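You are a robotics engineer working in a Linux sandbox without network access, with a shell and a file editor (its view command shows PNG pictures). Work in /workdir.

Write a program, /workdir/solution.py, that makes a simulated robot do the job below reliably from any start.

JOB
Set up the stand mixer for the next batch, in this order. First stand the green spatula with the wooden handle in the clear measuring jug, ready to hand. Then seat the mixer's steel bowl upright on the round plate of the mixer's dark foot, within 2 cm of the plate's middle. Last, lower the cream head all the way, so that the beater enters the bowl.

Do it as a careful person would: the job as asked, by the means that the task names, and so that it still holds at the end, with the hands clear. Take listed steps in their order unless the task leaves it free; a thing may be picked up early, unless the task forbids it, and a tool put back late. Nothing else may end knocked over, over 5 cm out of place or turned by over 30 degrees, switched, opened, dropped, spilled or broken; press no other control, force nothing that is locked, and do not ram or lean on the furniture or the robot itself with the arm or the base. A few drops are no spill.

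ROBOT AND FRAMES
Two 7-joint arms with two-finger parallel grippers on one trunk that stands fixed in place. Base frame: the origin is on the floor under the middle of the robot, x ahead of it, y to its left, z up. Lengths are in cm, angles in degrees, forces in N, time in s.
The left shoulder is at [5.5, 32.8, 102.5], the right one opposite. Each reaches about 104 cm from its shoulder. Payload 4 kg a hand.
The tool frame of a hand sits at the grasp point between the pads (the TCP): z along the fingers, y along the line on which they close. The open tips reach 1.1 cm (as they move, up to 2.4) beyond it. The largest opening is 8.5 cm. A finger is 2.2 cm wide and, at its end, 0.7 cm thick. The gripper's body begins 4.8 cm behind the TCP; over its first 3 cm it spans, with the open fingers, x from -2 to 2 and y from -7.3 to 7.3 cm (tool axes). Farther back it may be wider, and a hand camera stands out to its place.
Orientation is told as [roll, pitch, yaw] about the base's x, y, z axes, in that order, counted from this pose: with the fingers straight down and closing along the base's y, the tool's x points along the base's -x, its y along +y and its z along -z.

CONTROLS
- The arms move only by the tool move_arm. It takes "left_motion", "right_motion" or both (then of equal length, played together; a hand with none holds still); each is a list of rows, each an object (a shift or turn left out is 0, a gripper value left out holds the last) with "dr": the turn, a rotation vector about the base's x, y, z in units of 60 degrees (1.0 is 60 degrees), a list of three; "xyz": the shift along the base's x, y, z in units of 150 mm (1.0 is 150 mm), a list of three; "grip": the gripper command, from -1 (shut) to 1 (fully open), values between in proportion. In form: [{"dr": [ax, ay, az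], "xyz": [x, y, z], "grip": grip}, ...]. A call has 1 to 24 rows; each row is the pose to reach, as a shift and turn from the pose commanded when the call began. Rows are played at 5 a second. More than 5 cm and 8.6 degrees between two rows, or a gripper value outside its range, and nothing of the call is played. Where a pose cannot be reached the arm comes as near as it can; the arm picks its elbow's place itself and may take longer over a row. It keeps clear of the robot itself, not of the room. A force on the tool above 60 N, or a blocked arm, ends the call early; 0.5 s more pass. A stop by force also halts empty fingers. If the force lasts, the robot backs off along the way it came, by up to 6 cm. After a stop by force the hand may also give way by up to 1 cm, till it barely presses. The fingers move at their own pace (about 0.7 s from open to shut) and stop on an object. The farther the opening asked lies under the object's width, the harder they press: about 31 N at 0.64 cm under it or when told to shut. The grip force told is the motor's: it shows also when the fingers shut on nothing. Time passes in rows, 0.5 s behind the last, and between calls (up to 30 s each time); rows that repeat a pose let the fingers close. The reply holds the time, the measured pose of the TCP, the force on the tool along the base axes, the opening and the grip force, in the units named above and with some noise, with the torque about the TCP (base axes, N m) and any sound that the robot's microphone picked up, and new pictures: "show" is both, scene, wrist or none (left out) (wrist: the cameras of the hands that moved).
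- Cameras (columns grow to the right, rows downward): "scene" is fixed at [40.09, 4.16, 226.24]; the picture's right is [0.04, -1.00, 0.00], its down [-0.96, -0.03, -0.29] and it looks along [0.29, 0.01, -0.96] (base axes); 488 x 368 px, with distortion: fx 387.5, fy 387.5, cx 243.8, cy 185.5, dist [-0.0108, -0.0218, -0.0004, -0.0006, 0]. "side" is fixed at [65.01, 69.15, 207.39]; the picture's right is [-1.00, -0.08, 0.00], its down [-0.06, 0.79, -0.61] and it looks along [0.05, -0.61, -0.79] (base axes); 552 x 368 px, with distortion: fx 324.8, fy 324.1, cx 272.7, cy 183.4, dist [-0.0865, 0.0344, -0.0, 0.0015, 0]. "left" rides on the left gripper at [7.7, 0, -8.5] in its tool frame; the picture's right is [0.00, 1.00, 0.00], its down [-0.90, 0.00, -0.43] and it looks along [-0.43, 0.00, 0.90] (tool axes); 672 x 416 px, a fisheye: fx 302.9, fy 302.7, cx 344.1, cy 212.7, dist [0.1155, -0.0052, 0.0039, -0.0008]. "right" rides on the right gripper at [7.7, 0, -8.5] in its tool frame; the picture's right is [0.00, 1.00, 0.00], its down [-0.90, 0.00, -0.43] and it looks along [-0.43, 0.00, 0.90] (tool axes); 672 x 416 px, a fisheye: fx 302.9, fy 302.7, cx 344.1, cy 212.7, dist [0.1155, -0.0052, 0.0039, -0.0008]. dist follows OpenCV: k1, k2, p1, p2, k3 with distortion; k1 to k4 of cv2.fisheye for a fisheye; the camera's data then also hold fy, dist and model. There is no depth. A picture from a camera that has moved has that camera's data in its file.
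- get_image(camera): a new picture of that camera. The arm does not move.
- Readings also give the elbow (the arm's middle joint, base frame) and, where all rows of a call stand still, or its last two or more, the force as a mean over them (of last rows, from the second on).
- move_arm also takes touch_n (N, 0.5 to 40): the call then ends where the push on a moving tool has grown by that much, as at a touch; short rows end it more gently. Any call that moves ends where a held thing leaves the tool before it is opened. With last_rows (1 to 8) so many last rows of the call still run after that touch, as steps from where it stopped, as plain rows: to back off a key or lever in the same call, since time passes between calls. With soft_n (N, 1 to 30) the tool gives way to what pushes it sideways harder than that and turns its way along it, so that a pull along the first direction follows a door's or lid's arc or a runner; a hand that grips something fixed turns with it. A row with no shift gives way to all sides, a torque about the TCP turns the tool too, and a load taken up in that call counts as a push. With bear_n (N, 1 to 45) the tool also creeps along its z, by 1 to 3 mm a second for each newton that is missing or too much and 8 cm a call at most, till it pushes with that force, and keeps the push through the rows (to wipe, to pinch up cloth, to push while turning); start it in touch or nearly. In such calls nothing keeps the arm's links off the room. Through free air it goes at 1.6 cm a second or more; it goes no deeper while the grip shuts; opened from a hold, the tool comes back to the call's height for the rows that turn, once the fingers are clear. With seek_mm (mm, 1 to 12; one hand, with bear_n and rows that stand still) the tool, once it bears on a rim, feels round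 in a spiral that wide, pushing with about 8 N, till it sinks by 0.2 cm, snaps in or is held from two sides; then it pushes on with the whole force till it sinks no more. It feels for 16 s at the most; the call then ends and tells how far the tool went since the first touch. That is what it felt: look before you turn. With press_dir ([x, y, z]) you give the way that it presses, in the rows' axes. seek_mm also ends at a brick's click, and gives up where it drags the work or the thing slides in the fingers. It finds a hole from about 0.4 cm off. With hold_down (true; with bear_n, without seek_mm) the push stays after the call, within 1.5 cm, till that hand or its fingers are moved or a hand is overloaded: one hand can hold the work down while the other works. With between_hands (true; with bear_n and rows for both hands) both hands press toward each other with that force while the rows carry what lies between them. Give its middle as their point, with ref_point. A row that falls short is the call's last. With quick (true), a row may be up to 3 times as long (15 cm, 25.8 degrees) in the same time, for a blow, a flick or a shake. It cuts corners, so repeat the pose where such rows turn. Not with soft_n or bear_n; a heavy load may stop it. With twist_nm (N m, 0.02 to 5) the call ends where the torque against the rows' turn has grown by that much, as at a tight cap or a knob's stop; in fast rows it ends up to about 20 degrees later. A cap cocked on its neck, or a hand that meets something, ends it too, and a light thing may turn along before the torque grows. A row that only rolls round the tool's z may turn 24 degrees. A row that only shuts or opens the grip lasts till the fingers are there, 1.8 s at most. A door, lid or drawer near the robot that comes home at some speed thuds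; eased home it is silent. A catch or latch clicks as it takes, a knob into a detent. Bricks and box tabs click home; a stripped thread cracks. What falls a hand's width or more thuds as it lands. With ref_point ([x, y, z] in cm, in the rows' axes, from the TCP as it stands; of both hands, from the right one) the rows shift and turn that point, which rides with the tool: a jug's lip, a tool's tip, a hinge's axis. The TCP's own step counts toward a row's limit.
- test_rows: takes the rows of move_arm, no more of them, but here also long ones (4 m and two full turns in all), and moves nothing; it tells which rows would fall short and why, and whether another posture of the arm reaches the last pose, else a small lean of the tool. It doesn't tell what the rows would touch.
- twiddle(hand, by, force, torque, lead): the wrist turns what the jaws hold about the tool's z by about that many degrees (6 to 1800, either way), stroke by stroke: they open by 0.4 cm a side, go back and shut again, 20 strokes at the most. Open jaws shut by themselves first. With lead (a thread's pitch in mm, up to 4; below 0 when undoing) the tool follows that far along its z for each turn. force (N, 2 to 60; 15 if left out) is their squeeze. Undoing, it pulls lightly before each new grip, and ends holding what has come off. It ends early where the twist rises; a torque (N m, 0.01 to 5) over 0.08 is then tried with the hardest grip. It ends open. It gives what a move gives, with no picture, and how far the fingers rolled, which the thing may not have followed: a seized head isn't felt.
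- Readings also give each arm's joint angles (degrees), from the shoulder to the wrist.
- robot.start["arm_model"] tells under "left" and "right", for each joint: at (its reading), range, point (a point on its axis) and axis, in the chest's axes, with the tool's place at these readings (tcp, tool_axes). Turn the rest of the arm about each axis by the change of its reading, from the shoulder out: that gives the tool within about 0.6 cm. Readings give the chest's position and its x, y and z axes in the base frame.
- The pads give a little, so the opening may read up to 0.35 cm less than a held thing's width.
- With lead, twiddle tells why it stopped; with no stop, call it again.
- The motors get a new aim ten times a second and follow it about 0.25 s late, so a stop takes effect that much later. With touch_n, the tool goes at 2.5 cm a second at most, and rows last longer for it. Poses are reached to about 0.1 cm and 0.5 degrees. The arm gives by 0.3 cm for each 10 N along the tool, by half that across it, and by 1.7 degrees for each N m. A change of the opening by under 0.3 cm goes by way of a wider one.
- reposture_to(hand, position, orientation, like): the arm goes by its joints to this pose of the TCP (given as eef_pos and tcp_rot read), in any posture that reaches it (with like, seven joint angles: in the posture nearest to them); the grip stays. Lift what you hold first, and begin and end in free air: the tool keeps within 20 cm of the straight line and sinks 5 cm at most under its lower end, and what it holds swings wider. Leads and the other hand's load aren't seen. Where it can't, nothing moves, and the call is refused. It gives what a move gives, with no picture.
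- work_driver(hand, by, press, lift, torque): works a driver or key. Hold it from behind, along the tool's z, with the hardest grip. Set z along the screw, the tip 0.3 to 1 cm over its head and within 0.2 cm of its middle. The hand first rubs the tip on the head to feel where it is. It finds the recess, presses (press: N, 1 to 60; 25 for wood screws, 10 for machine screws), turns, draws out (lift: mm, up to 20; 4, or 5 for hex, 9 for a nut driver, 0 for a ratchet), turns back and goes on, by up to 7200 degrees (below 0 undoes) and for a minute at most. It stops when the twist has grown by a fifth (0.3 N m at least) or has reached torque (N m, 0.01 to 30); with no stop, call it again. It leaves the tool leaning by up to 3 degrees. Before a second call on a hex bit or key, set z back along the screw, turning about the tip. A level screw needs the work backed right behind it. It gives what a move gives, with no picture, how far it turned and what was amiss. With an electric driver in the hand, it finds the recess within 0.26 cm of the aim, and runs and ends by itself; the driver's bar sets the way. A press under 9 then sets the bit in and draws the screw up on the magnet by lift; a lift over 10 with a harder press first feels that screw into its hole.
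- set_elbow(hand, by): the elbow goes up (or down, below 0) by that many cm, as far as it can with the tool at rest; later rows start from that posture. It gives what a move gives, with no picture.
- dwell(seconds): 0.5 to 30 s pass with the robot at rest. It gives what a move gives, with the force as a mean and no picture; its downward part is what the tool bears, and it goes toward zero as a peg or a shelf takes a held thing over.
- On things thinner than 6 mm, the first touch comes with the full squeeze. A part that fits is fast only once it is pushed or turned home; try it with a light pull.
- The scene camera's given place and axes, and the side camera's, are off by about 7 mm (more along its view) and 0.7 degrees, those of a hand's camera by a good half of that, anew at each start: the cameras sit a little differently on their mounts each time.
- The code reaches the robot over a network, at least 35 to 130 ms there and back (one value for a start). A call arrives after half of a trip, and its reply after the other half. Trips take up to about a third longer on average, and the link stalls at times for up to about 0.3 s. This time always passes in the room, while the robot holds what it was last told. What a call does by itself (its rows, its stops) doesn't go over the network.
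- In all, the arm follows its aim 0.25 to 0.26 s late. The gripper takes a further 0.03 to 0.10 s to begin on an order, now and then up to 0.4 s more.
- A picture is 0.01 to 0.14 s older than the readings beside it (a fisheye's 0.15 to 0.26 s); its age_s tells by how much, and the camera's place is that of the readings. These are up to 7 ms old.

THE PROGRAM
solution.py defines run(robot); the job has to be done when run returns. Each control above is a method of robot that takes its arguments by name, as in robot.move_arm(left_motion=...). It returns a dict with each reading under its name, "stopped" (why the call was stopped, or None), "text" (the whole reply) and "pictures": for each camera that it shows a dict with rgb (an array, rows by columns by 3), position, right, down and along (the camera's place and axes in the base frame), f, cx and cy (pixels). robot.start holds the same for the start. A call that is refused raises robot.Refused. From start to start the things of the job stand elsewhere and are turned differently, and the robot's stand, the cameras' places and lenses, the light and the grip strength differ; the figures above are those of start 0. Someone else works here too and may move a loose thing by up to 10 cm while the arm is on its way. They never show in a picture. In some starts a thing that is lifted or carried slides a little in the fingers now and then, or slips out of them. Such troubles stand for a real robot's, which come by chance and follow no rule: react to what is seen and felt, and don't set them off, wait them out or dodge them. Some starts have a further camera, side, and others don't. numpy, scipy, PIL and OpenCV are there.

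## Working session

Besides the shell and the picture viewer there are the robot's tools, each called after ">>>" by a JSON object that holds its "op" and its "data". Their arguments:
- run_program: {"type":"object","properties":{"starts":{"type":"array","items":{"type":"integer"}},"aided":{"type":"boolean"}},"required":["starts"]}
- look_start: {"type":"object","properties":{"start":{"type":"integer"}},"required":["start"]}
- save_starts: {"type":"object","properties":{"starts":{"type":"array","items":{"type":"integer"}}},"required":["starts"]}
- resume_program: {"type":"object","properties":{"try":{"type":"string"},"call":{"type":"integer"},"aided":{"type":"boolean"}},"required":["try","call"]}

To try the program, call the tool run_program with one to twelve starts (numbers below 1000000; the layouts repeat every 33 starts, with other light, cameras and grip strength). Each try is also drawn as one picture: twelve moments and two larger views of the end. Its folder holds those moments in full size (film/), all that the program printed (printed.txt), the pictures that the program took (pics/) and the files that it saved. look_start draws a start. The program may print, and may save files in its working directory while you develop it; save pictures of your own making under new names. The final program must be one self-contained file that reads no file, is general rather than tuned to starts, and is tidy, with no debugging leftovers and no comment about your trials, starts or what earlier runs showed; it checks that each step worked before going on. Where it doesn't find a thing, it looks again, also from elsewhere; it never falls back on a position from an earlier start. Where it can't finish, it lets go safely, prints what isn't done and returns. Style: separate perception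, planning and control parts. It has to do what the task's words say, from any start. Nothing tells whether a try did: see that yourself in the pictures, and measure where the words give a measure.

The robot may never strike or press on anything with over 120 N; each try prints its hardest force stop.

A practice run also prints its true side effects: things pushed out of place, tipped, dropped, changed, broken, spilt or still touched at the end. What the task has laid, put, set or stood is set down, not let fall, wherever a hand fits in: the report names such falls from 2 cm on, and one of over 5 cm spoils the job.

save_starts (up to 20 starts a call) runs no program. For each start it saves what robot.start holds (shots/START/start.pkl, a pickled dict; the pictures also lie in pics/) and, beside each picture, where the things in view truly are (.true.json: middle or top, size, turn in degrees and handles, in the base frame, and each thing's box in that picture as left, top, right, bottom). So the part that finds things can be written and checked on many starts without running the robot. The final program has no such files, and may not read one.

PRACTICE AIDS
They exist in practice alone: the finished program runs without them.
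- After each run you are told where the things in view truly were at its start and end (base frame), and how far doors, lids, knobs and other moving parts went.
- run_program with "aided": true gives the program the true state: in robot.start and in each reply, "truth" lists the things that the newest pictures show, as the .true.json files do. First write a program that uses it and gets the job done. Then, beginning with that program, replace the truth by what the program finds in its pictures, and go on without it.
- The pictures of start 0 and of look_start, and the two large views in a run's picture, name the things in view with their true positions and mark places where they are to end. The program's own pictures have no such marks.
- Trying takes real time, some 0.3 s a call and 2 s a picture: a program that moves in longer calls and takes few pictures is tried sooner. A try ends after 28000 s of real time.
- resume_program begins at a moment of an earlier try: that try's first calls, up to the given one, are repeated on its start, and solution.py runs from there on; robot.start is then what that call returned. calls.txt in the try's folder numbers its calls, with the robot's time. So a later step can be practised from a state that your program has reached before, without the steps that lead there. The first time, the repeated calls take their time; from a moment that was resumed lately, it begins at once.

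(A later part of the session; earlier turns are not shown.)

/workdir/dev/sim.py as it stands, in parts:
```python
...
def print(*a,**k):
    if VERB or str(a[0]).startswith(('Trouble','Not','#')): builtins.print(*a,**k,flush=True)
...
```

>>> {"op": "run_program", "data": {"starts": [139,142,145,179,152,177]}}

```text
start 139: the program ran to its end; ended at 363 s after 251 calls; force stops 0; side effects: none; picture: runs/032_start139/film.png
truly, at the start (base frame, cm): silicone spatula middle [49.3, -3.7, 90.6], turned 77.0 degrees; jug top [57.5, -27.7, 90.4], turned -166.0 degrees; mixer bowl middle [74.4, 34.0, 97.5], turned 0.0 degrees; stand mixer middle [74.2, 1.3, 101.2], turned 1.0 degrees; stand mixer head middle [73.9, 10.9, 126.2], turned to 49.9 degrees (shut 0.0, open 50.0); measuring jug middle [56.1, -28.0, 97.2], turned -166.0 degrees
truly, at the end (base frame, cm): silicone spatula middle [60.9, -30.5, 102.7], turned 141.0 degrees; jug top [57.5, -27.7, 90.4], turned -166.0 degrees; mixer bowl middle [75.2, -5.4, 101.6], turned 4.0 degrees; stand mixer middle [74.2, 1.3, 101.2], turned 2.0 degrees; stand mixer head middle [74.1, 2.4, 118.6], turned to -0.0 degrees (shut 0.0, open 50.0); measuring jug middle [56.1, -28.1, 97.2], turned -166.0 degrees
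truly, parts that move: stand mixer head turns from 0 (shut) to 50 (open) degrees: 49.9 at the start, -0 to 49.9 on the way, -0 at the end; stand mixer speed dial turns from 0 (shut) to 120 (open) degrees: 0 at the start, 0 to 0 on the way, 0 at the end; stand mixer beater turns from 0 (shut) to 180 (open) degrees: 0 at the start, 0 to 0 on the way, 0 at the end; right dry goods cupboard sliding door slides from 0 (shut) to 440 (open) mm: 0 at the start, 0 to 0 on the way, 0 at the end; dial turns from 0 (shut) to 355 (open) degrees: 0 at the start, 0 to 0 on the way, 0 at the end
Trouble: the bowl has slid in the fingers.
Done: the spatula stands in the jug, the bowl is on the plate and the head is down.

start 142: the program ran to its end; ended at 294 s after 197 calls; force stops 0; side effects: none; picture: runs/032_start142/film.png
truly, at the start (base frame, cm): silicone spatula middle [15.2, -59.3, 90.6], turned -130.0 degrees; jug top [41.2, -88.2, 90.4], turned 36.0 degrees; mixer bowl middle [62.5, -22.9, 97.5], turned -45.0 degrees; stand mixer middle [66.4, -64.3, 101.2], turned -53.0 degrees; stand mixer head middle [74.0, -58.4, 126.2], turned to 49.9 degrees (shut 0.0, open 50.0); measuring jug middle [42.4, -87.3, 97.2], turned 36.0 degrees; paper bread bag middle [23.1, -103.7, 104.5]; stand mixer beater middle [60.5, -68.8, 122.4], turned to 0.0 degrees (shut 0.0, open 180.0)
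truly, at the end (base frame, cm): silicone spatula middle [41.1, -92.4, 102.8], turned 89.0 degrees; jug top [41.1, -87.9, 90.4], turned 36.0 degrees; mixer bowl middle [61.7, -69.4, 101.6], turned -45.0 degrees; stand mixer middle [66.4, -64.3, 101.2], turned -53.0 degrees; stand mixer head middle [67.2, -63.6, 118.6], turned to -0.0 degrees (shut 0.0, open 50.0); stand mixer beater middle [60.8, -68.5, 103.1], turned to 0.0 degrees (shut 0.0, open 180.0); measuring jug middle [42.3, -87.1, 97.2], turned 36.0 degrees
truly, parts that move: stand mixer head turns from 0 (shut) to 50 (open) degrees: 49.9 at the start, -0 to 49.9 on the way, -0 at the end; stand mixer beater turns from 0 (shut) to 180 (open) degrees: 0 at the start, 0 to 0 on the way, 0 at the end; right dry goods cupboard sliding door slides from 0 (shut) to 440 (open) mm: 0 at the start, 0 to 0 on the way, 0 at the end; dial turns from 0 (shut) to 355 (open) degrees: 0 at the start, 0 to 0 on the way, 0 at the end
Trouble: the fingers met something on their way to the spatula.
Done: the spatula stands in the jug, the bowl is on the plate and the head is down.

start 145: the program ran to its end; ended at 290 s after 195 calls; force stops 0; side effects: none; picture: runs/032_start145/film.png
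truly, at the start (base frame, cm): silicone spatula middle [57.1, 2.7, 90.6], turned -96.0 degrees; jug top [78.6, -24.4, 90.4], turned 160.0 degrees; mixer bowl middle [71.5, 32.8, 97.5], turned 0.0 degrees; stand mixer middle [84.7, 5.0, 101.2], turned -90.0 degrees; stand mixer head middle [94.3, 5.0, 126.2], turned to 50.0 degrees (shut 0.0, open 50.0); measuring jug middle [77.2, -23.9, 97.2], turned 160.0 degrees
truly, at the end (base frame, cm): silicone spatula middle [76.1, -20.8, 102.8], turned -51.0 degrees; jug top [78.6, -24.4, 90.4], turned 160.0 degrees; mixer bowl middle [78.6, 4.4, 101.6], turned -48.0 degrees; stand mixer middle [84.7, 5.0, 101.2], turned -90.0 degrees; stand mixer head middle [85.8, 5.0, 118.6], turned to -0.0 degrees (shut 0.0, open 50.0)
truly, parts that move: stand mixer head turns from 0 (shut) to 50 (open) degrees: 50 at the start, -0 to 50 on the way, -0 at the end; stand mixer beater turns from 0 (shut) to 180 (open) degrees: 0 at the start, 0 to 0 on the way, 0 at the end; stand mixer speed dial turns from 0 (shut) to 120 (open) degrees: 0 at the start, 0 to 0 on the way, 0 at the end; right dry goods cupboard sliding door slides from 0 (shut) to 440 (open) mm: 0 at the start, 0 to 0 on the way, 0 at the end; dial turns from 0 (shut) to 355 (open) degrees: 0 at the start, 0 to 0 on the way, 0 at the end
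Done: the spatula stands in the jug, the bowl is on the plate and the head is down.

start 179: the program ran to its end; ended at 281 s after 196 calls; force stops 0; side effects: none; picture: runs/032_start179/film.png
truly, at the start (base frame, cm): silicone spatula middle [57.8, -1.0, 90.6], turned 95.0 degrees; jug top [61.4, -29.1, 90.4], turned -97.0 degrees; mixer bowl middle [88.3, 33.7, 97.5], turned 0.0 degrees; stand mixer middle [84.7, 5.0, 101.2], turned -90.0 degrees; stand mixer head middle [94.3, 5.0, 126.2], turned to 50.0 degrees (shut 0.0, open 50.0); measuring jug middle [61.2, -30.6, 97.2], turned -97.0 degrees
truly, at the end (base frame, cm): silicone spatula middle [65.0, -31.5, 102.8], turned 146.0 degrees; jug top [61.3, -29.0, 90.4], turned -97.0 degrees; mixer bowl middle [78.5, 4.4, 101.6], turned -63.0 degrees; stand mixer middle [84.7, 5.0, 101.2], turned -90.0 degrees; stand mixer head middle [85.8, 5.0, 118.6], turned to -0.0 degrees (shut 0.0, open 50.0); measuring jug middle [61.1, -30.5, 97.2], turned -97.0 degrees
truly, parts that move: stand mixer head turns from 0 (shut) to 50 (open) degrees: 50 at the start, -0 to 50 on the way, -0 at the end; top deck oven temperature dial turns from 0 (shut) to 270 (open) degrees: 0 at the start, 0 to 0 on the way, 0 at the end; dial turns from 0 (shut) to 355 (open) degrees: 0 at the start, 0 to 0 on the way, 0 at the end; stand mixer beater turns from 0 (shut) to 180 (open) degrees: 0 at the start, 0 to 0 on the way, 0 at the end; right dry goods cupboard sliding door slides from 0 (shut) to 440 (open) mm: 0 at the start, 0 to 0 on the way, 0 at the end; stand mixer speed dial turns from 0 (shut) to 120 (open) degrees: 0 at the start, 0 to 0 on the way, 0 at the end
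Done: the spatula stands in the jug, the bowl is on the plate and the head is down.

start 152: the program ran to its end; ended at 274 s after 186 calls; force stops 0; side effects: none; picture: runs/032_start152/film.png
truly, at the start (base frame, cm): silicone spatula middle [56.3, -40.8, 90.6], turned -110.0 degrees; jug top [87.9, -31.3, 90.4], turned -168.0 degrees; mixer bowl middle [58.4, 23.2, 97.5], turned 0.0 degrees; stand mixer middle [86.5, 6.8, 101.2], turned -173.0 degrees; stand mixer head middle [87.6, -2.7, 126.2], turned to 49.9 degrees (shut 0.0, open 50.0); dial middle [64.7, 56.0, 94.8], turned to 0.0 degrees (shut 0.0, open 355.0); kitchen timer middle [64.7, 56.0, 91.7], turned -90.0 degrees
truly, at the end (base frame, cm): silicone spatula middle [84.6, -34.0, 102.7], turned 35.0 degrees; jug top [88.0, -31.3, 90.4], turned -168.0 degrees; mixer bowl middle [86.5, 13.7, 101.6], turned 3.0 degrees; stand mixer middle [86.5, 6.8, 101.2], turned -173.0 degrees; stand mixer head middle [86.6, 5.7, 118.6], turned to -0.0 degrees (shut 0.0, open 50.0)
truly, parts that move: stand mixer head turns from 0 (shut) to 50 (open) degrees: 49.9 at the start, -0 to 49.9 on the way, -0 at the end; dial turns from 0 (shut) to 355 (open) degrees: 0 at the start, 0 to 0 on the way, 0 at the end; stand mixer speed dial turns from 0 (shut) to 120 (open) degrees: 0 at the start, 0 to 0 on the way, 0 at the end; right dry goods cupboard sliding door slides from 0 (shut) to 440 (open) mm: 0 at the start, 0 to 0 on the way, 0 at the end; stand mixer beater turns from 0 (shut) to 180 (open) degrees: 0 at the start, 0 to 0 on the way, 0 at the end
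Done: the spatula stands in the jug, the bowl is on the plate and the head is down.

start 177: the program ran to its end; ended at 272 s after 188 calls; force stops 0; side effects: none; picture: runs/032_start177/film.png
truly, at the start (base frame, cm): silicone spatula middle [58.6, -8.1, 90.6], turned -75.0 degrees; jug top [71.6, -34.3, 90.4], turned -143.0 degrees; mixer bowl middle [65.6, 30.1, 97.5], turned 0.0 degrees; stand mixer middle [83.0, -1.6, 101.2], turned -5.0 degrees; stand mixer head middle [83.8, 8.0, 126.2], turned to 49.9 degrees (shut 0.0, open 50.0); measuring jug middle [70.4, -35.2, 97.2], turned -143.0 degrees
truly, at the end (base frame, cm): silicone spatula middle [73.7, -38.2, 102.9], turned 118.0 degrees; jug top [71.6, -34.3, 90.4], turned -143.0 degrees; mixer bowl middle [83.5, -7.9, 101.6], turned 17.0 degrees; stand mixer middle [83.0, -1.6, 101.2], turned -5.0 degrees; stand mixer head middle [83.1, -0.5, 118.6], turned to -0.0 degrees (shut 0.0, open 50.0)
truly, parts that move: stand mixer head turns from 0 (shut) to 50 (open) degrees: 49.9 at the start, -0 to 49.9 on the way, -0 at the end; stand mixer beater turns from 0 (shut) to 180 (open) degrees: 0 at the start, 0 to 0 on the way, 0 at the end; right dry goods cupboard sliding door slides from 0 (shut) to 440 (open) mm: 0 at the start, 0 to 0 on the way, 0 at the end; dial turns from 0 (shut) to 355 (open) degrees: 0 at the start, 0 to 0 on the way, 0 at the end; stand mixer speed dial turns from 0 (shut) to 120 (open) degrees: 0 at the start, 0 to 0 on the way, 0 at the end
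Done: the spatula stands in the jug, the bowl is on the plate and the head is down.
```

>>> {"op": "run_program", "data": {"starts": [23,24,25,26,27,28,29,30,31,32]}}

```text
start 23: the program ran to its end; ended at 263 s after 193 calls; force stops 0; side effects: none; picture: runs/033_start23/film.png
truly, at the start (base frame, cm): silicone spatula middle [54.4, -26.4, 90.6], turned 109.0 degrees; jug top [79.3, -35.5, 90.4], turned 49.0 degrees; mixer bowl middle [61.1, 35.5, 97.5], turned 0.0 degrees; stand mixer middle [79.0, -2.8, 101.2], turned -2.0 degrees; stand mixer head middle [79.3, 6.8, 126.2], turned to 49.9 degrees (shut 0.0, open 50.0); dial middle [64.7, 56.0, 94.8], turned to 0.0 degrees (shut 0.0, open 355.0); kitchen timer middle [64.7, 56.0, 91.7], turned -90.0 degrees
truly, at the end (base frame, cm): silicone spatula middle [83.1, -38.0, 103.0], turned 139.0 degrees; jug top [79.2, -35.5, 90.4], turned 49.0 degrees; mixer bowl middle [79.6, -9.5, 101.6], turned 4.0 degrees; stand mixer middle [79.0, -2.8, 101.2], turned -2.0 degrees; stand mixer head middle [79.0, -1.7, 118.6], turned to -0.0 degrees (shut 0.0, open 50.0)
truly, parts that move: stand mixer head turns from 0 (shut) to 50 (open) degrees: 49.9 at the start, -0 to 50 on the way, -0 at the end; dial turns from 0 (shut) to 355 (open) degrees: 0 at the start, 0 to 0 on the way, 0 at the end; stand mixer beater turns from 0 (shut) to 180 (open) degrees: 0 at the start, 0 to 0 on the way, 0 at the end; right dry goods cupboard sliding door slides from 0 (shut) to 440 (open) mm: 0 at the start, 0 to 0 on the way, 0 at the end; stand mixer speed dial turns from 0 (shut) to 120 (open) degrees: 0 at the start, 0 to 0 on the way, 0 at the end
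Done: the spatula stands in the jug, the bowl is on the plate and the head is down.

start 24: the program ran to its end; ended at 257 s after 180 calls; force stops 0; side effects: none; picture: runs/033_start24/film.png
truly, at the start (base frame, cm): silicone spatula middle [55.8, -27.8, 90.6], turned 60.0 degrees; jug top [80.2, -20.6, 90.4], turned -149.0 degrees; mixer bowl middle [78.1, 30.4, 97.5], turned 0.0 degrees; stand mixer middle [79.7, 5.0, 101.2], turned -90.0 degrees; stand mixer head middle [89.3, 5.0, 126.2], turned to 50.0 degrees (shut 0.0, open 50.0)
truly, at the end (base frame, cm): silicone spatula middle [84.0, -22.8, 102.8], turned 148.0 degrees; jug top [80.1, -20.6, 90.4], turned -149.0 degrees; mixer bowl middle [73.7, 4.6, 101.6], turned -38.0 degrees; stand mixer middle [79.7, 5.0, 101.2], turned -90.0 degrees; stand mixer head middle [80.8, 5.0, 118.6], turned to -0.0 degrees (shut 0.0, open 50.0)
truly, parts that move: stand mixer head turns from 0 (shut) to 50 (open) degrees: 50 at the start, -0 to 50 on the way, -0 at the end; stand mixer beater turns from 0 (shut) to 180 (open) degrees: 0 at the start, 0 to 0 on the way, 0 at the end; stand mixer speed dial turns from 0 (shut) to 120 (open) degrees: 0 at the start, 0 to 0 on the way, 0 at the end; top grey unit drawer slides from 0 (shut) to 475 (open) mm: 0 at the start, 0 to 0 on the way, 0 at the end; dial turns from 0 (shut) to 355 (open) degrees: 0 at the start, 0 to 0 on the way, 0 at the end
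Done: the spatula stands in the jug, the bowl is on the plate and the head is down.

start 25: the program ran to its end; ended at 344 s after 255 calls; force stops 0; side effects: none; picture: runs/033_start25/film.png
truly, at the start (base frame, cm): silicone spatula middle [62.9, -10.5, 90.6], turned 0.0 degrees; jug top [69.6, -21.7, 90.4], turned -177.0 degrees; mixer bowl middle [87.4, 30.9, 97.5], turned 0.0 degrees; stand mixer middle [84.7, 5.0, 101.2], turned -90.0 degrees; stand mixer head middle [94.3, 5.0, 126.2], turned to 50.0 degrees (shut 0.0, open 50.0); measuring jug middle [68.1, -21.8, 97.2], turned -177.0 degrees
truly, at the end (base frame, cm): silicone spatula middle [73.4, -23.8, 102.7], turned 151.0 degrees; jug top [69.5, -21.7, 90.4], turned -177.0 degrees; mixer bowl middle [78.6, 4.6, 101.6], turned -41.0 degrees; stand mixer middle [84.7, 5.0, 101.2], turned -90.0 degrees; stand mixer head middle [85.8, 5.0, 118.6], turned to -0.0 degrees (shut 0.0, open 50.0)
truly, parts that move: stand mixer head turns from 0 (shut) to 50 (open) degrees: 50 at the start, -0 to 50 on the way, -0 at the end; stand mixer beater turns from 0 (shut) to 180 (open) degrees: 0 at the start, 0 to 0 on the way, 0 at the end; right dry goods cupboard sliding door slides from 0 (shut) to 440 (open) mm: 0 at the start, 0 to 0 on the way, 0 at the end; stand mixer speed dial turns from 0 (shut) to 120 (open) degrees: 0 at the start, 0 to 0 on the way, 0 at the end; dial turns from 0 (shut) to 355 (open) degrees: 0 at the start, 0 to 0 on the way, 0 at the end
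Trouble: the right arm stopped: stopped (right hand): the held thing left the tool; the commanded pose is now the measured one.
Trouble: the jug had to be found anew.
Done: the spatula stands in the jug, the bowl is on the plate and the head is down.

start 26: the program ran to its end; ended at 273 s after 192 calls; force stops 0; side effects: none; picture: runs/033_start26/film.png
truly, at the start (base frame, cm): silicone spatula middle [60.6, -4.2, 90.6], turned -99.0 degrees; jug top [78.8, -30.2, 90.4], turned -31.0 degrees; mixer bowl middle [88.0, 25.1, 97.5], turned 0.0 degrees; stand mixer middle [84.7, 0.0, 101.2], turned -90.0 degrees; stand mixer head middle [94.3, 0.0, 126.2], turned to 50.0 degrees (shut 0.0, open 50.0)
truly, at the end (base frame, cm): silicone spatula middle [80.9, -26.2, 102.9], turned -113.0 degrees; jug top [78.7, -30.3, 90.4], turned -31.0 degrees; mixer bowl middle [78.5, -0.7, 101.6], turned -45.0 degrees; stand mixer middle [84.7, 0.0, 101.2], turned -90.0 degrees; stand mixer head middle [85.8, 0.0, 118.6], turned to -0.0 degrees (shut 0.0, open 50.0)
truly, parts that move: stand mixer head turns from 0 (shut) to 50 (open) degrees: 50 at the start, -0 to 50 on the way, -0 at the end; dial turns from 0 (shut) to 355 (open) degrees: 0 at the start, 0 to 0 on the way, 0 at the end; stand mixer beater turns from 0 (shut) to 180 (open) degrees: 0 at the start, 0 to 0 on the way, 0 at the end; stand mixer speed dial turns from 0 (shut) to 120 (open) degrees: 0 at the start, 0 to 0 on the way, 0 at the end; right dry goods cupboard sliding door slides from 0 (shut) to 440 (open) mm: 0 at the start, 0 to 0 on the way, 0 at the end
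Done: the spatula stands in the jug, the bowl is on the plate and the head is down.

start 27: the program ran to its end; ended at 249 s after 175 calls; force stops 0; side effects: none; picture: runs/033_start27/film.png
truly, at the start (base frame, cm): silicone spatula middle [64.1, -35.3, 90.6], turned 180.0 degrees; jug top [90.5, -27.1, 90.4], turned -165.0 degrees; mixer bowl middle [85.9, 28.4, 97.5], turned 0.0 degrees; stand mixer middle [84.7, 0.0, 101.2], turned -90.0 degrees; stand mixer head middle [94.3, 0.0, 126.2], turned to 50.0 degrees (shut 0.0, open 50.0)
truly, at the end (base frame, cm): silicone spatula middle [94.4, -24.6, 102.6], turned -142.0 degrees; jug top [90.5, -27.1, 90.4], turned -165.0 degrees; mixer bowl middle [78.3, -0.9, 101.6], turned -70.0 degrees; stand mixer middle [84.7, 0.0, 101.2], turned -90.0 degrees; stand mixer head middle [85.8, 0.0, 118.6], turned to -0.0 degrees (shut 0.0, open 50.0)
truly, parts that move: stand mixer head turns from 0 (shut) to 50 (open) degrees: 50 at the start, -0 to 50 on the way, -0 at the end; dial turns from 0 (shut) to 355 (open) degrees: 0 at the start, 0 to 0 on the way, 0 at the end; stand mixer beater turns from 0 (shut) to 180 (open) degrees: 0 at the start, 0 to 0 on the way, 0 at the end; stand mixer speed dial turns from 0 (shut) to 120 (open) degrees: 0 at the start, 0 to 0 on the way, 0 at the end; top grey unit drawer slides from 0 (shut) to 475 (open) mm: 0 at the start, 0 to 0 on the way, 0 at the end
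Done: the spatula stands in the jug, the bowl is on the plate and the head is down.

start 28: the program ran to its end; ended at 283 s after 200 calls; force stops 0; side effects: none; picture: runs/033_start28/film.png
truly, at the start (base frame, cm): silicone spatula middle [61.1, -11.3, 90.6], turned -64.0 degrees; jug top [82.6, -32.8, 90.4], turned 161.0 degrees; mixer bowl middle [84.7, 24.5, 97.5], turned 0.0 degrees; stand mixer middle [84.7, 0.0, 101.2], turned -90.0 degrees; stand mixer head middle [94.3, 0.0, 126.2], turned to 50.0 degrees (shut 0.0, open 50.0)
truly, at the end (base frame, cm): silicone spatula middle [85.9, -29.8, 102.8], turned -136.0 degrees; jug top [82.6, -32.8, 90.4], turned 160.0 degrees; mixer bowl middle [78.2, -0.8, 101.6], turned -66.0 degrees; stand mixer middle [84.7, 0.0, 101.2], turned -90.0 degrees; stand mixer head middle [85.8, 0.0, 118.6], turned to -0.0 degrees (shut 0.0, open 50.0)
truly, parts that move: stand mixer head turns from 0 (shut) to 50 (open) degrees: 50 at the start, -0 to 50 on the way, -0 at the end; stand mixer beater turns from 0 (shut) to 180 (open) degrees: 0 at the start, 0 to 0 on the way, 0 at the end; stand mixer speed dial turns from 0 (shut) to 120 (open) degrees: 0 at the start, 0 to 0 on the way, 0 at the end; right dry goods cupboard sliding door slides from 0 (shut) to 440 (open) mm: 0 at the start, 0 to 0 on the way, 0 at the end; dial turns from 0 (shut) to 355 (open) degrees: 0 at the start, 0 to 0 on the way, 0 at the end
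Trouble: the bowl can't be brought to the plate with this grip.
Done: the spatula stands in the jug, the bowl is on the plate and the head is down.

start 29: the program ran to its end; ended at 264 s after 183 calls; force stops 0; side effects: none; picture: runs/033_start29/film.png
truly, at the start (base frame, cm): silicone spatula middle [59.3, -6.6, 90.6], turned 69.0 degrees; jug top [95.9, -25.7, 90.4], turned 39.0 degrees; mixer bowl middle [79.8, 31.0, 97.5], turned 0.0 degrees; stand mixer middle [84.7, 0.0, 101.2], turned -90.0 degrees; stand mixer head middle [94.3, 0.0, 126.2], turned to 50.0 degrees (shut 0.0, open 50.0)
truly, at the end (base frame, cm): silicone spatula middle [100.1, -25.2, 102.8], turned -174.0 degrees; jug top [95.7, -25.7, 90.4], turned 39.0 degrees; mixer bowl middle [78.3, -0.6, 101.6], turned -48.0 degrees; stand mixer middle [84.7, 0.0, 101.2], turned -90.0 degrees; stand mixer head middle [85.8, 0.0, 118.6], turned to -0.0 degrees (shut 0.0, open 50.0)
truly, parts that move: stand mixer head turns from 0 (shut) to 50 (open) degrees: 50 at the start, 0 to 50 on the way, -0 at the end; dial turns from 0 (shut) to 355 (open) degrees: 0 at the start, 0 to 0 on the way, 0 at the end; stand mixer beater turns from 0 (shut) to 180 (open) degrees: 0 at the start, 0 to 0 on the way, 0 at the end; stand mixer speed dial turns from 0 (shut) to 120 (open) degrees: 0 at the start, 0 to 0 on the way, 0 at the end; right dry goods cupboard sliding door slides from 0 (shut) to 440 (open) mm: 0 at the start, 0 to 0 on the way, 0 at the end
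Done: the spatula stands in the jug, the bowl is on the plate and the head is down.

start 30: the program ran to its end; ended at 248 s after 178 calls; force stops 0; side effects: none; picture: runs/033_start30/film.png
truly, at the start (base frame, cm): silicone spatula middle [60.0, -9.6, 90.6], turned -94.0 degrees; jug top [71.1, -35.5, 90.4], turned -107.0 degrees; mixer bowl middle [76.0, 29.4, 97.5], turned 0.0 degrees; stand mixer middle [85.8, -2.1, 101.2], turned -86.0 degrees; stand mixer head middle [95.4, -1.4, 126.2], turned to 49.9 degrees (shut 0.0, open 50.0); measuring jug middle [70.7, -36.9, 97.2], turned -107.0 degrees
truly, at the end (base frame, cm): silicone spatula middle [73.0, -30.8, 102.6], turned -110.0 degrees; jug top [71.1, -35.6, 90.4], turned -107.0 degrees; mixer bowl middle [79.6, -3.2, 101.6], turned -38.0 degrees; stand mixer middle [85.8, -2.1, 101.2], turned -86.0 degrees; stand mixer head middle [86.9, -2.0, 118.6], turned to -0.0 degrees (shut 0.0, open 50.0)
truly, parts that move: stand mixer head turns from 0 (shut) to 50 (open) degrees: 49.9 at the start, -0 to 50 on the way, -0 at the end; stand mixer beater turns from 0 (shut) to 180 (open) degrees: 0 at the start, 0 to 0 on the way, 0 at the end; stand mixer speed dial turns from 0 (shut) to 120 (open) degrees: 0 at the start, 0 to 0 on the way, 0 at the end; right dry goods cupboard sliding door slides from 0 (shut) to 440 (open) mm: 0 at the start, 0 to 0 on the way, 0 at the end; dial turns from 0 (shut) to 355 (open) degrees: 0 at the start, 0 to 0 on the way, 0 at the end
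Done: the spatula stands in the jug, the bowl is on the plate and the head is down.

start 31: the program ran to its end; ended at 265 s after 178 calls; force stops 0; side effects: none; picture: runs/033_start31/film.png
truly, at the start (base frame, cm): silicone spatula middle [62.6, -25.5, 90.6], turned 89.0 degrees; jug top [87.4, -31.2, 90.4], turned -168.0 degrees; mixer bowl middle [80.3, 25.7, 97.5], turned 0.0 degrees; stand mixer middle [84.7, 0.0, 101.2], turned -90.0 degrees; stand mixer head middle [94.3, 0.0, 126.2], turned to 50.0 degrees (shut 0.0, open 50.0)
truly, at the end (base frame, cm): silicone spatula middle [91.0, -33.5, 102.8], turned 147.0 degrees; jug top [87.1, -31.1, 90.4], turned -167.0 degrees; mixer bowl middle [78.2, -0.8, 101.6], turned -60.0 degrees; stand mixer middle [84.7, 0.0, 101.2], turned -90.0 degrees; stand mixer head middle [85.8, 0.0, 118.6], turned to -0.0 degrees (shut 0.0, open 50.0)
truly, parts that move: stand mixer head turns from 0 (shut) to 50 (open) degrees: 50 at the start, -0 to 50 on the way, -0 at the end; stand mixer beater turns from 0 (shut) to 180 (open) degrees: 0 at the start, 0 to 0 on the way, 0 at the end; stand mixer speed dial turns from 0 (shut) to 120 (open) degrees: 0 at the start, 0 to 0 on the way, 0 at the end; dial turns from 0 (shut) to 355 (open) degrees: 0 at the start, 0 to 0 on the way, 0 at the end
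Done: the spatula stands in the jug, the bowl is on the plate and the head is down.

start 32: the program ran to its end; ended at 293 s after 207 calls; force stops 0; side effects: none; picture: runs/033_start32/film.png
truly, at the start (base frame, cm): silicone spatula middle [60.5, -27.4, 90.6], turned 118.0 degrees; jug top [82.8, -28.7, 90.4], turned 55.0 degrees; mixer bowl middle [68.5, 25.8, 97.5], turned 0.0 degrees; stand mixer middle [84.7, 0.0, 101.2], turned -90.0 degrees; stand mixer head middle [94.3, 0.0, 126.2], turned to 50.0 degrees (shut 0.0, open 50.0)
truly, at the end (base frame, cm): silicone spatula middle [86.4, -31.3, 102.8], turned 146.0 degrees; jug top [82.7, -28.7, 90.4], turned 55.0 degrees; mixer bowl middle [78.2, -0.9, 101.6], turned -64.0 degrees; stand mixer middle [84.7, 0.0, 101.2], turned -90.0 degrees; stand mixer head middle [85.8, 0.0, 118.6], turned to -0.0 degrees (shut 0.0, open 50.0)
truly, parts that move: stand mixer head turns from 0 (shut) to 50 (open) degrees: 50 at the start, -0 to 50 on the way, -0 at the end; dial turns from 0 (shut) to 355 (open) degrees: 0 at the start, 0 to 0 on the way, 0 at the end; stand mixer beater turns from 0 (shut) to 180 (open) degrees: 0 at the start, 0 to 0 on the way, 0 at the end; stand mixer speed dial turns from 0 (shut) to 120 (open) degrees: 0 at the start, 0 to 0 on the way, 0 at the end; top grey unit drawer slides from 0 (shut) to 475 (open) mm: 0 at the start, 0 to 0 on the way, 0 at the end
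Trouble: the spatula is no longer where it was.
Done: the spatula stands in the jug, the bowl is on the plate and the head is down.
```

```bash
cd /workdir && ls runs | tail -30 && wc -l solution.py && python3 -c "import ast;ast.parse(open('solution.py').read());print('ok')" && grep -n "open(\|truth\|pickle\|imwrite" solution.py | head
```

```text
030_start110
030_start99
031_start112
031_start113
031_start114
031_start116
031_start117
031_start118
031_start119
031_start120
031_start121
031_start144
031_start146
031_start148
032_start139
032_start142
032_start145
032_start152
032_start177
032_start179
033_start23
033_start24
033_start25
033_start26
033_start27
033_start28
033_start29
033_start30
033_start31
033_start32
2415 solution.py
ok
```

View /workdir/runs/033_start25/film.png

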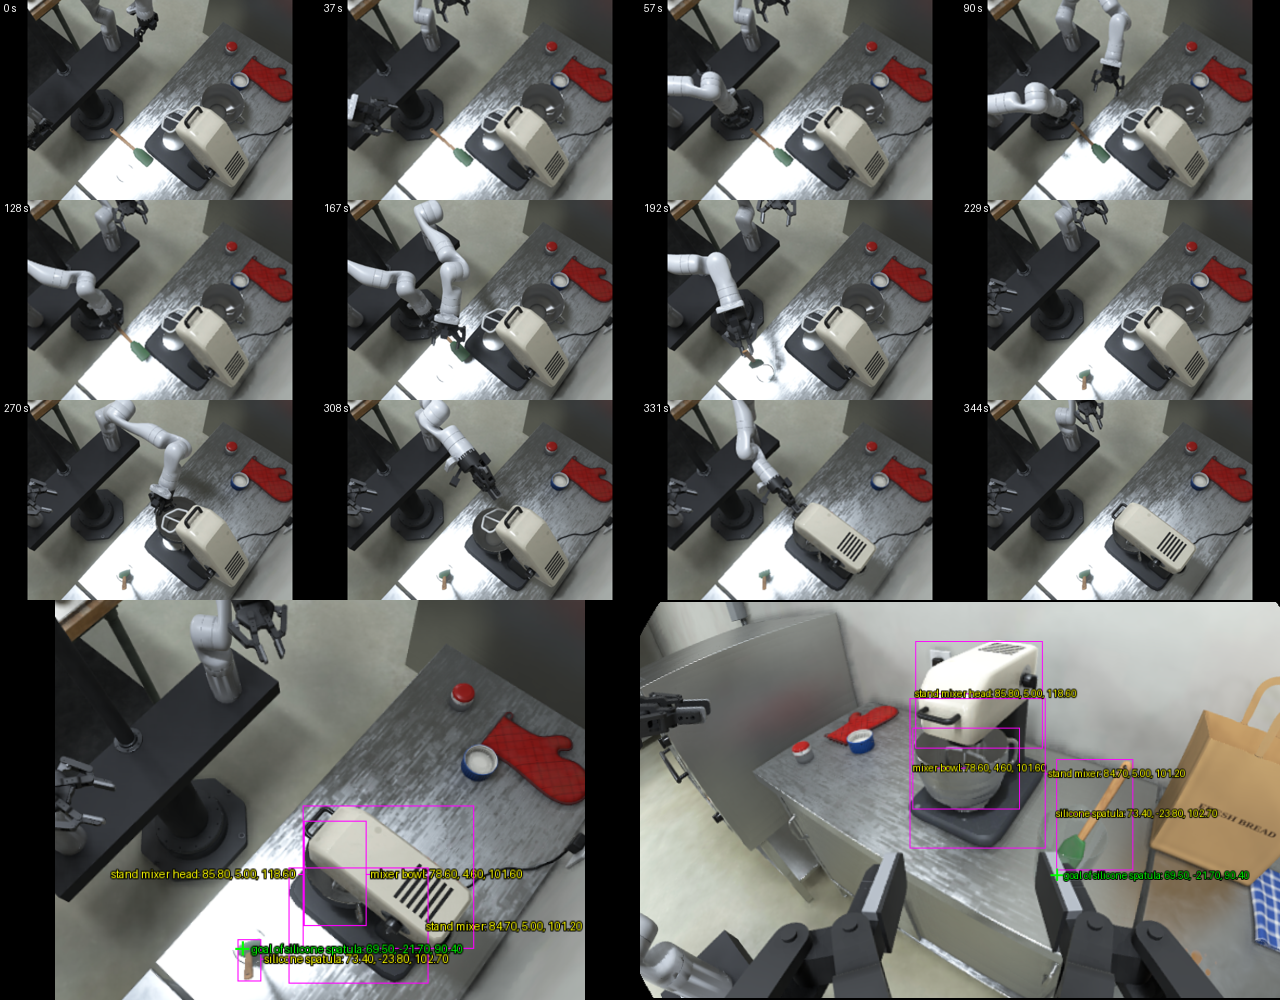

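```bash
cd /workdir && for d in runs/033_start* runs/032_start*; do echo "== $d"; cat $d/printed.txt; done; ls runs/033_start25
```

```text
== runs/033_start23
Done: the spatula stands in the jug, the bowl is on the plate and the head is down.
== runs/033_start24
Done: the spatula stands in the jug, the bowl is on the plate and the head is down.
== runs/033_start25
Trouble: the right arm stopped: stopped (right hand): the held thing left the tool; the commanded pose is now the measured one.
Trouble: the jug had to be found anew.
Done: the spatula stands in the jug, the bowl is on the plate and the head is down.
== runs/033_start26
Done: the spatula stands in the jug, the bowl is on the plate and the head is down.
== runs/033_start27
Done: the spatula stands in the jug, the bowl is on the plate and the head is down.
== runs/033_start28
Trouble: the bowl can't be brought to the plate with this grip.
Done: the spatula stands in the jug, the bowl is on the plate and the head is down.
== runs/033_start29
Done: the spatula stands in the jug, the bowl is on the plate and the head is down.
== runs/033_start30
Done: the spatula stands in the jug, the bowl is on the plate and the head is down.
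== runs/033_start31
Done: the spatula stands in the jug, the bowl is on the plate and the head is down.
== runs/033_start32
Trouble: the spatula is no longer where it was.
Done: the spatula stands in the jug, the bowl is on the plate and the head is down.
== runs/032_start139
Trouble: the bowl has slid in the fingers.
Done: the spatula stands in the jug, the bowl is on the plate and the head is down.
== runs/032_start142
Trouble: the fingers met something on their way to the spatula.
Done: the spatula stands in the jug, the bowl is on the plate and the head is down.
== runs/032_start145
Done: the spatula stands in the jug, the bowl is on the plate and the head is down.
== runs/032_start152
Done: the spatula stands in the jug, the bowl is on the plate and the head is down.
== runs/032_start177
Done: the spatula stands in the jug, the bowl is on the plate and the head is down.
== runs/032_start179
Done: the spatula stands in the jug, the bowl is on the plate and the head is down.
calls.txt
film
film.png
pics
printed.txt
solution.py
```

View /workdir/runs/033_start28/film.png

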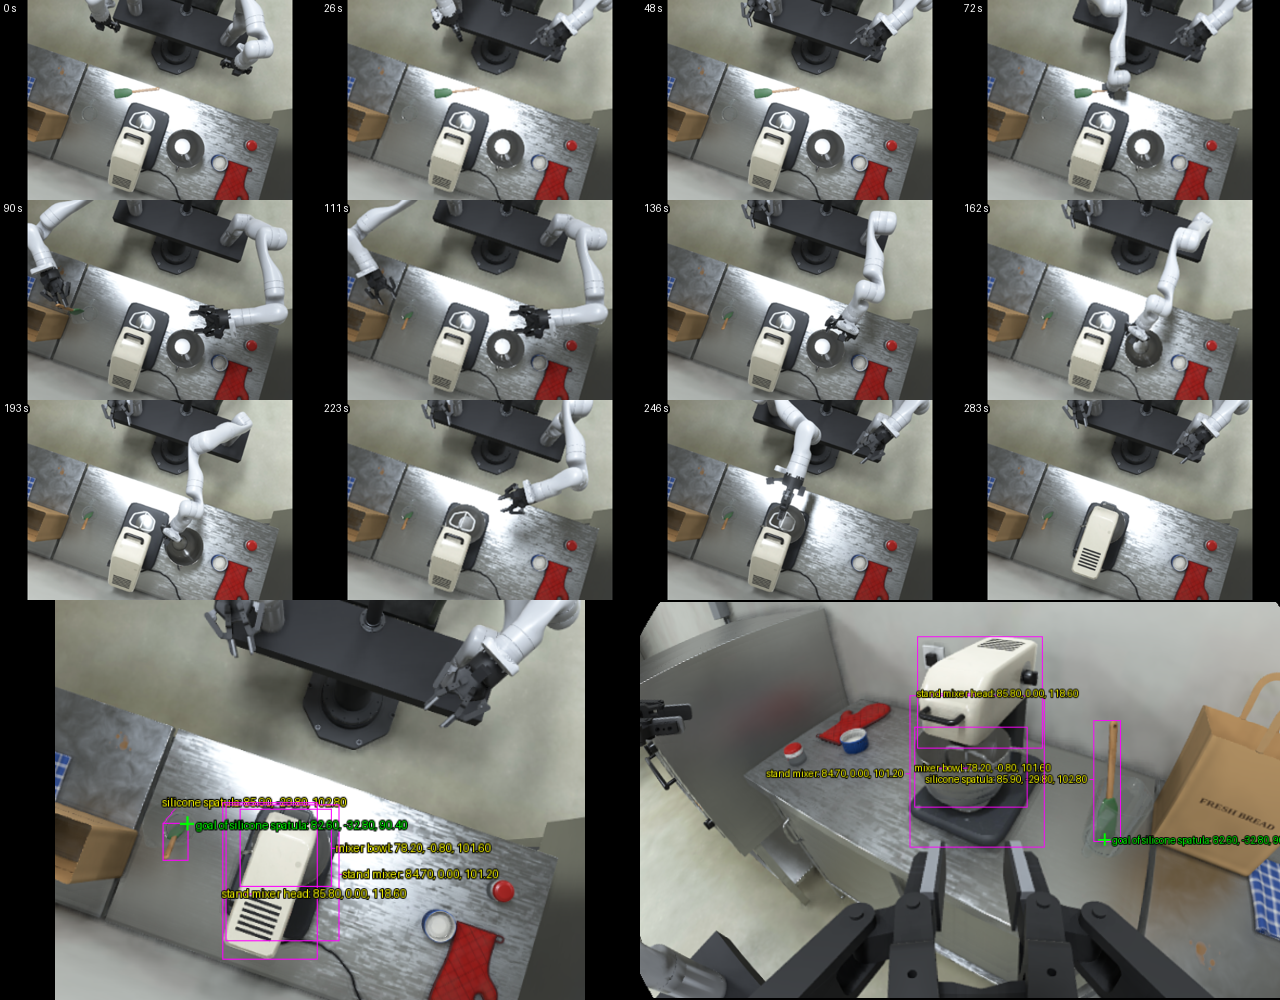

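View /workdir/runs/033_start32/film.png

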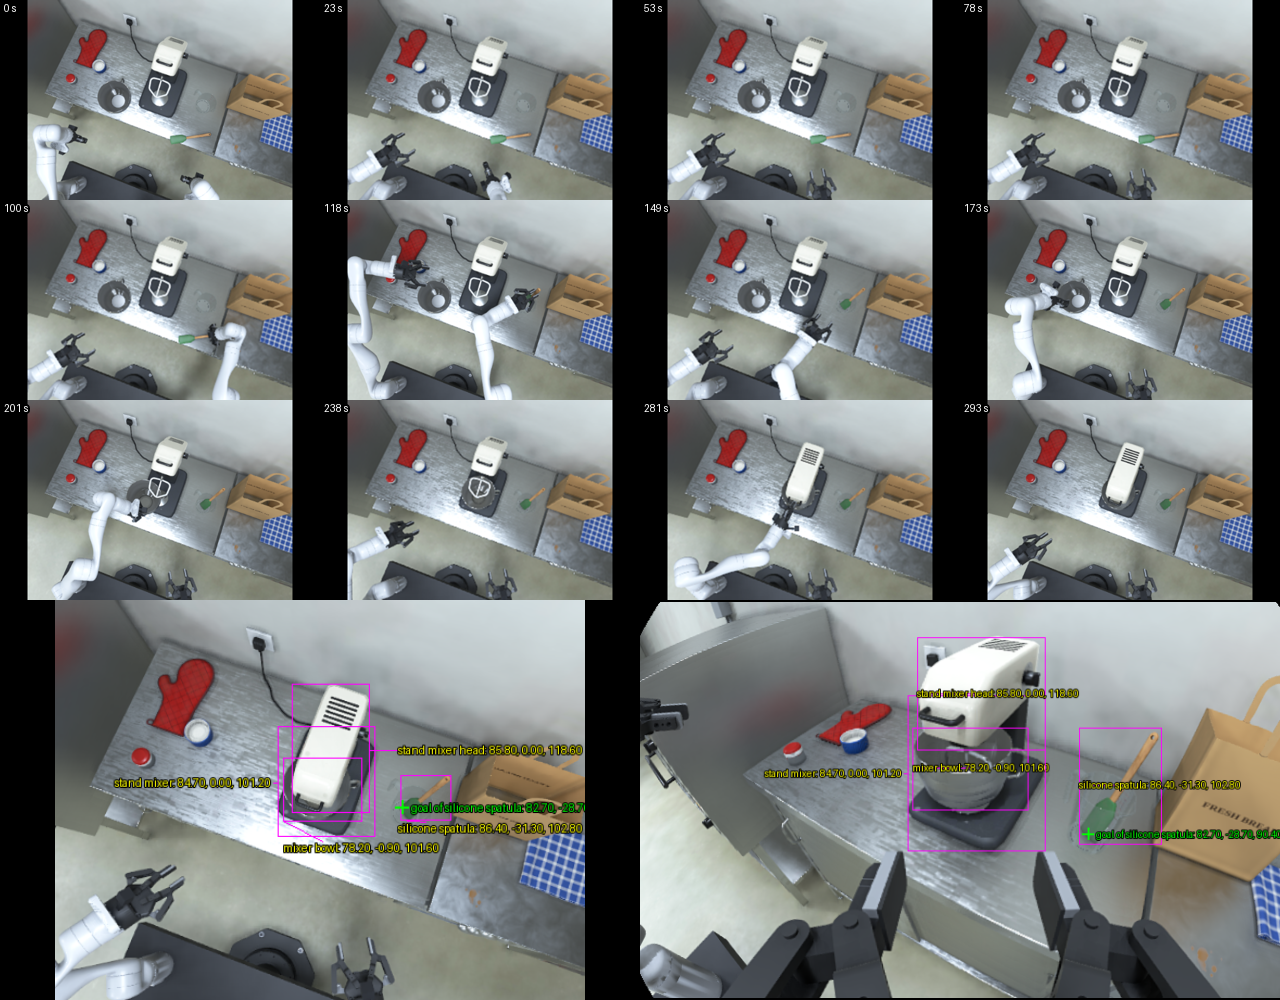

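View /workdir/runs/033_start23/film.png

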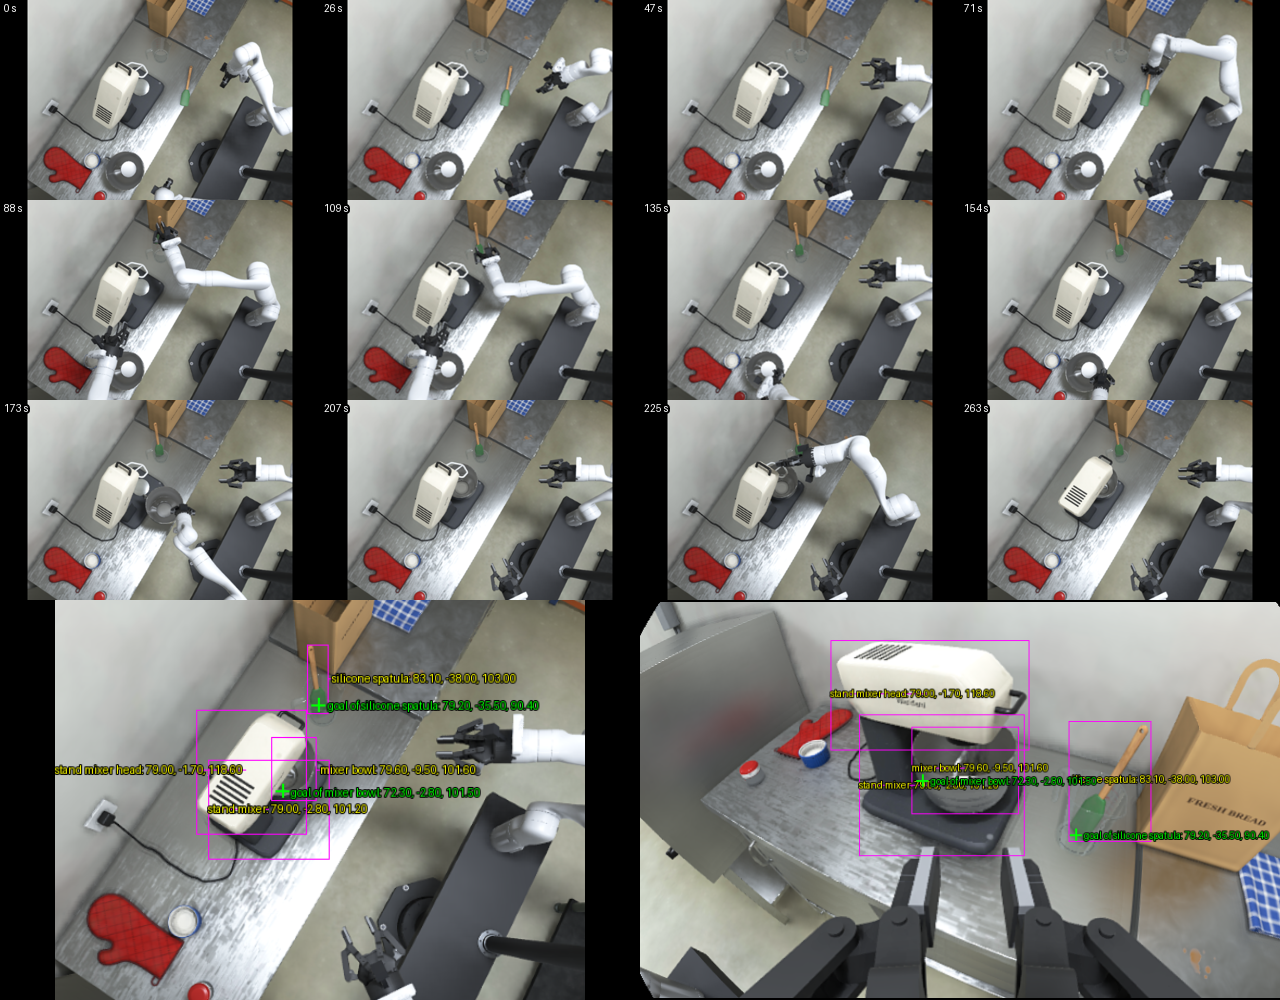

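```bash
cd /workdir && ls runs/033_start23/film runs/033_start23/pics | head -80; ls shots | tr '\n' ' '; echo; ls dev src; cat shots/23/pics/000_scene.true.json 2>/dev/null | head -120
```

```text
runs/033_start23/film:
00_0s.png
01_26s.png
02_47s.png
03_71s.png
04_88s.png
05_109s.png
06_135s.png
07_154s.png
08_173s.png
09_207s.png
10_225s.png
11_263s.png

runs/033_start23/pics:
000_left.json
000_left.png
000_right.json
000_right.png
000_scene.json
000_scene.png
000_side.json
000_side.png
019_left.json
019_left.png
020_right.json
020_right.png
021_scene.json
021_scene.png
022_side.json
022_side.png
027_left.json
027_left.png
028_right.json
028_right.png
029_scene.json
029_scene.png
030_side.json
030_side.png
035_left.json
035_left.png
036_right.json
036_right.png
037_scene.json
037_scene.png
038_side.json
038_side.png
046_right.json
046_right.png
049_right.json
049_right.png
053_right.json
053_right.png
056_right.json
056_right.png
061_left.json
061_left.png
062_right.json
062_right.png
063_scene.json
063_scene.png
064_side.json
064_side.png
067_left.json
067_left.png
068_right.json
068_right.png
069_scene.json
069_scene.png
070_side.json
070_side.png
072_left.json
072_left.png
073_right.json
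073_right.png
074_scene.json
074_scene.png
075_side.json
075_side.png
079_left.json
0 1 10 11 12 13 14 15 16 17 18 19 2 20 21 22 3 4 5 6 7 8 9 
dev:
aided.py
b1.py
b2.py
b3.py
bag.py
base.py
build.sh
cal.py
cam.py
crop.py
det.sh
drag.py
ex1.py
ex2.py
ex3.py
ex4.py
ex5.py
ex6.py
ex7.py
f1.py
g1.py
g2.py
g3.py
g4.py
h1.py
h2.py
h3.py
h4.py
h5.py
h6.py
h7.py
h8.py
handle_set.pkl
j1.py
j2.py
j3.py
j4.py
j5.py
j6.py
j7.py
j8.py
j9.py
jug_set.pkl
k1.py
k2.py
kin0.py
lib.py
logger.py
logs.py
m0.png
m1.png
m2.png
m3.png
m_scene.png
m_side.png
mont.py
mv.py
o1.py
p1.py
q1.py
q2.py
r1.py
r2.py
r3.py
r4.py
r5.py
r6.py
r7.py
replay.py
res.py
room.py
route2.py
s1.py
s2.py
s3.py
s4.py
s5.py
s6.py
s7.py
s8.py
s9.py
shallow.py
show.py
sim.py
simall.sh
summ.py
t.png
t1.py
t2.png
t2.py
t3.png
t3.py
tile.py
tipped.pkl
truth.py
v1.py
v2.py
vis.py
w1.py
w10.py
w11.py
w12.py
w12.sh
w13.py
w13.sh
w14.py
w2.py
w3.py
w4.py
w5.py
w6.py
w7.py
w8.py
w8.sh
w9.py
watch.py
why.py
why_lib.py

src:
10_geometry.py
20_shapes.py
30_models.py
32_view.py
34_search.py
36_eyes.py
40_kinematics.py
50_motion.py
55_plans.py
60_control.py
70_job.py
```

>>> {"op": "look_start", "data": {"start": 23}}

```text
clock: 0.0
left_eef_pos: [37.34, 33.54, 112.94]
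left_tcp_rot: [0.0, 0.0, 0.0]
left_ft_force: [-0.2, -0.3, 0.0]
left_torque: [0.02, 0.0, 0.02]
left_opening: 8.5
left_grasp_force: 0.0
left_joint angles: [-106.6, -14.6, -83.4, 89.8, -14.6, 91.9, -157.1]
left_elbow: [8.46, 21.41, 143.1]
right_eef_pos: [37.36, -33.52, 112.94]
right_tcp_rot: [0.0, -0.1, 0.0]
right_ft_force: [0.0, 1.1, 0.4]
right_torque: [0.0, -0.04, -0.02]
right_opening: 8.51
right_grasp_force: 0.1
right_joint angles: [-109.7, -22.0, -76.3, 89.9, -21.5, 95.2, -147.6]
right_elbow: [10.64, -17.09, 141.29]
chest position: [-0.01, -0.02, 102.48]
chest axes: [[1.0, 0.0, 0.0], [0.0, 1.0, 0.0], [0.0, 0.0, 1.0]]
pictures: runs/034_start23/pics/000_scene.png, runs/034_start23/pics/000_right.png, runs/034_start23/pics/000_left.png, runs/034_start23/pics/000_side.png
```

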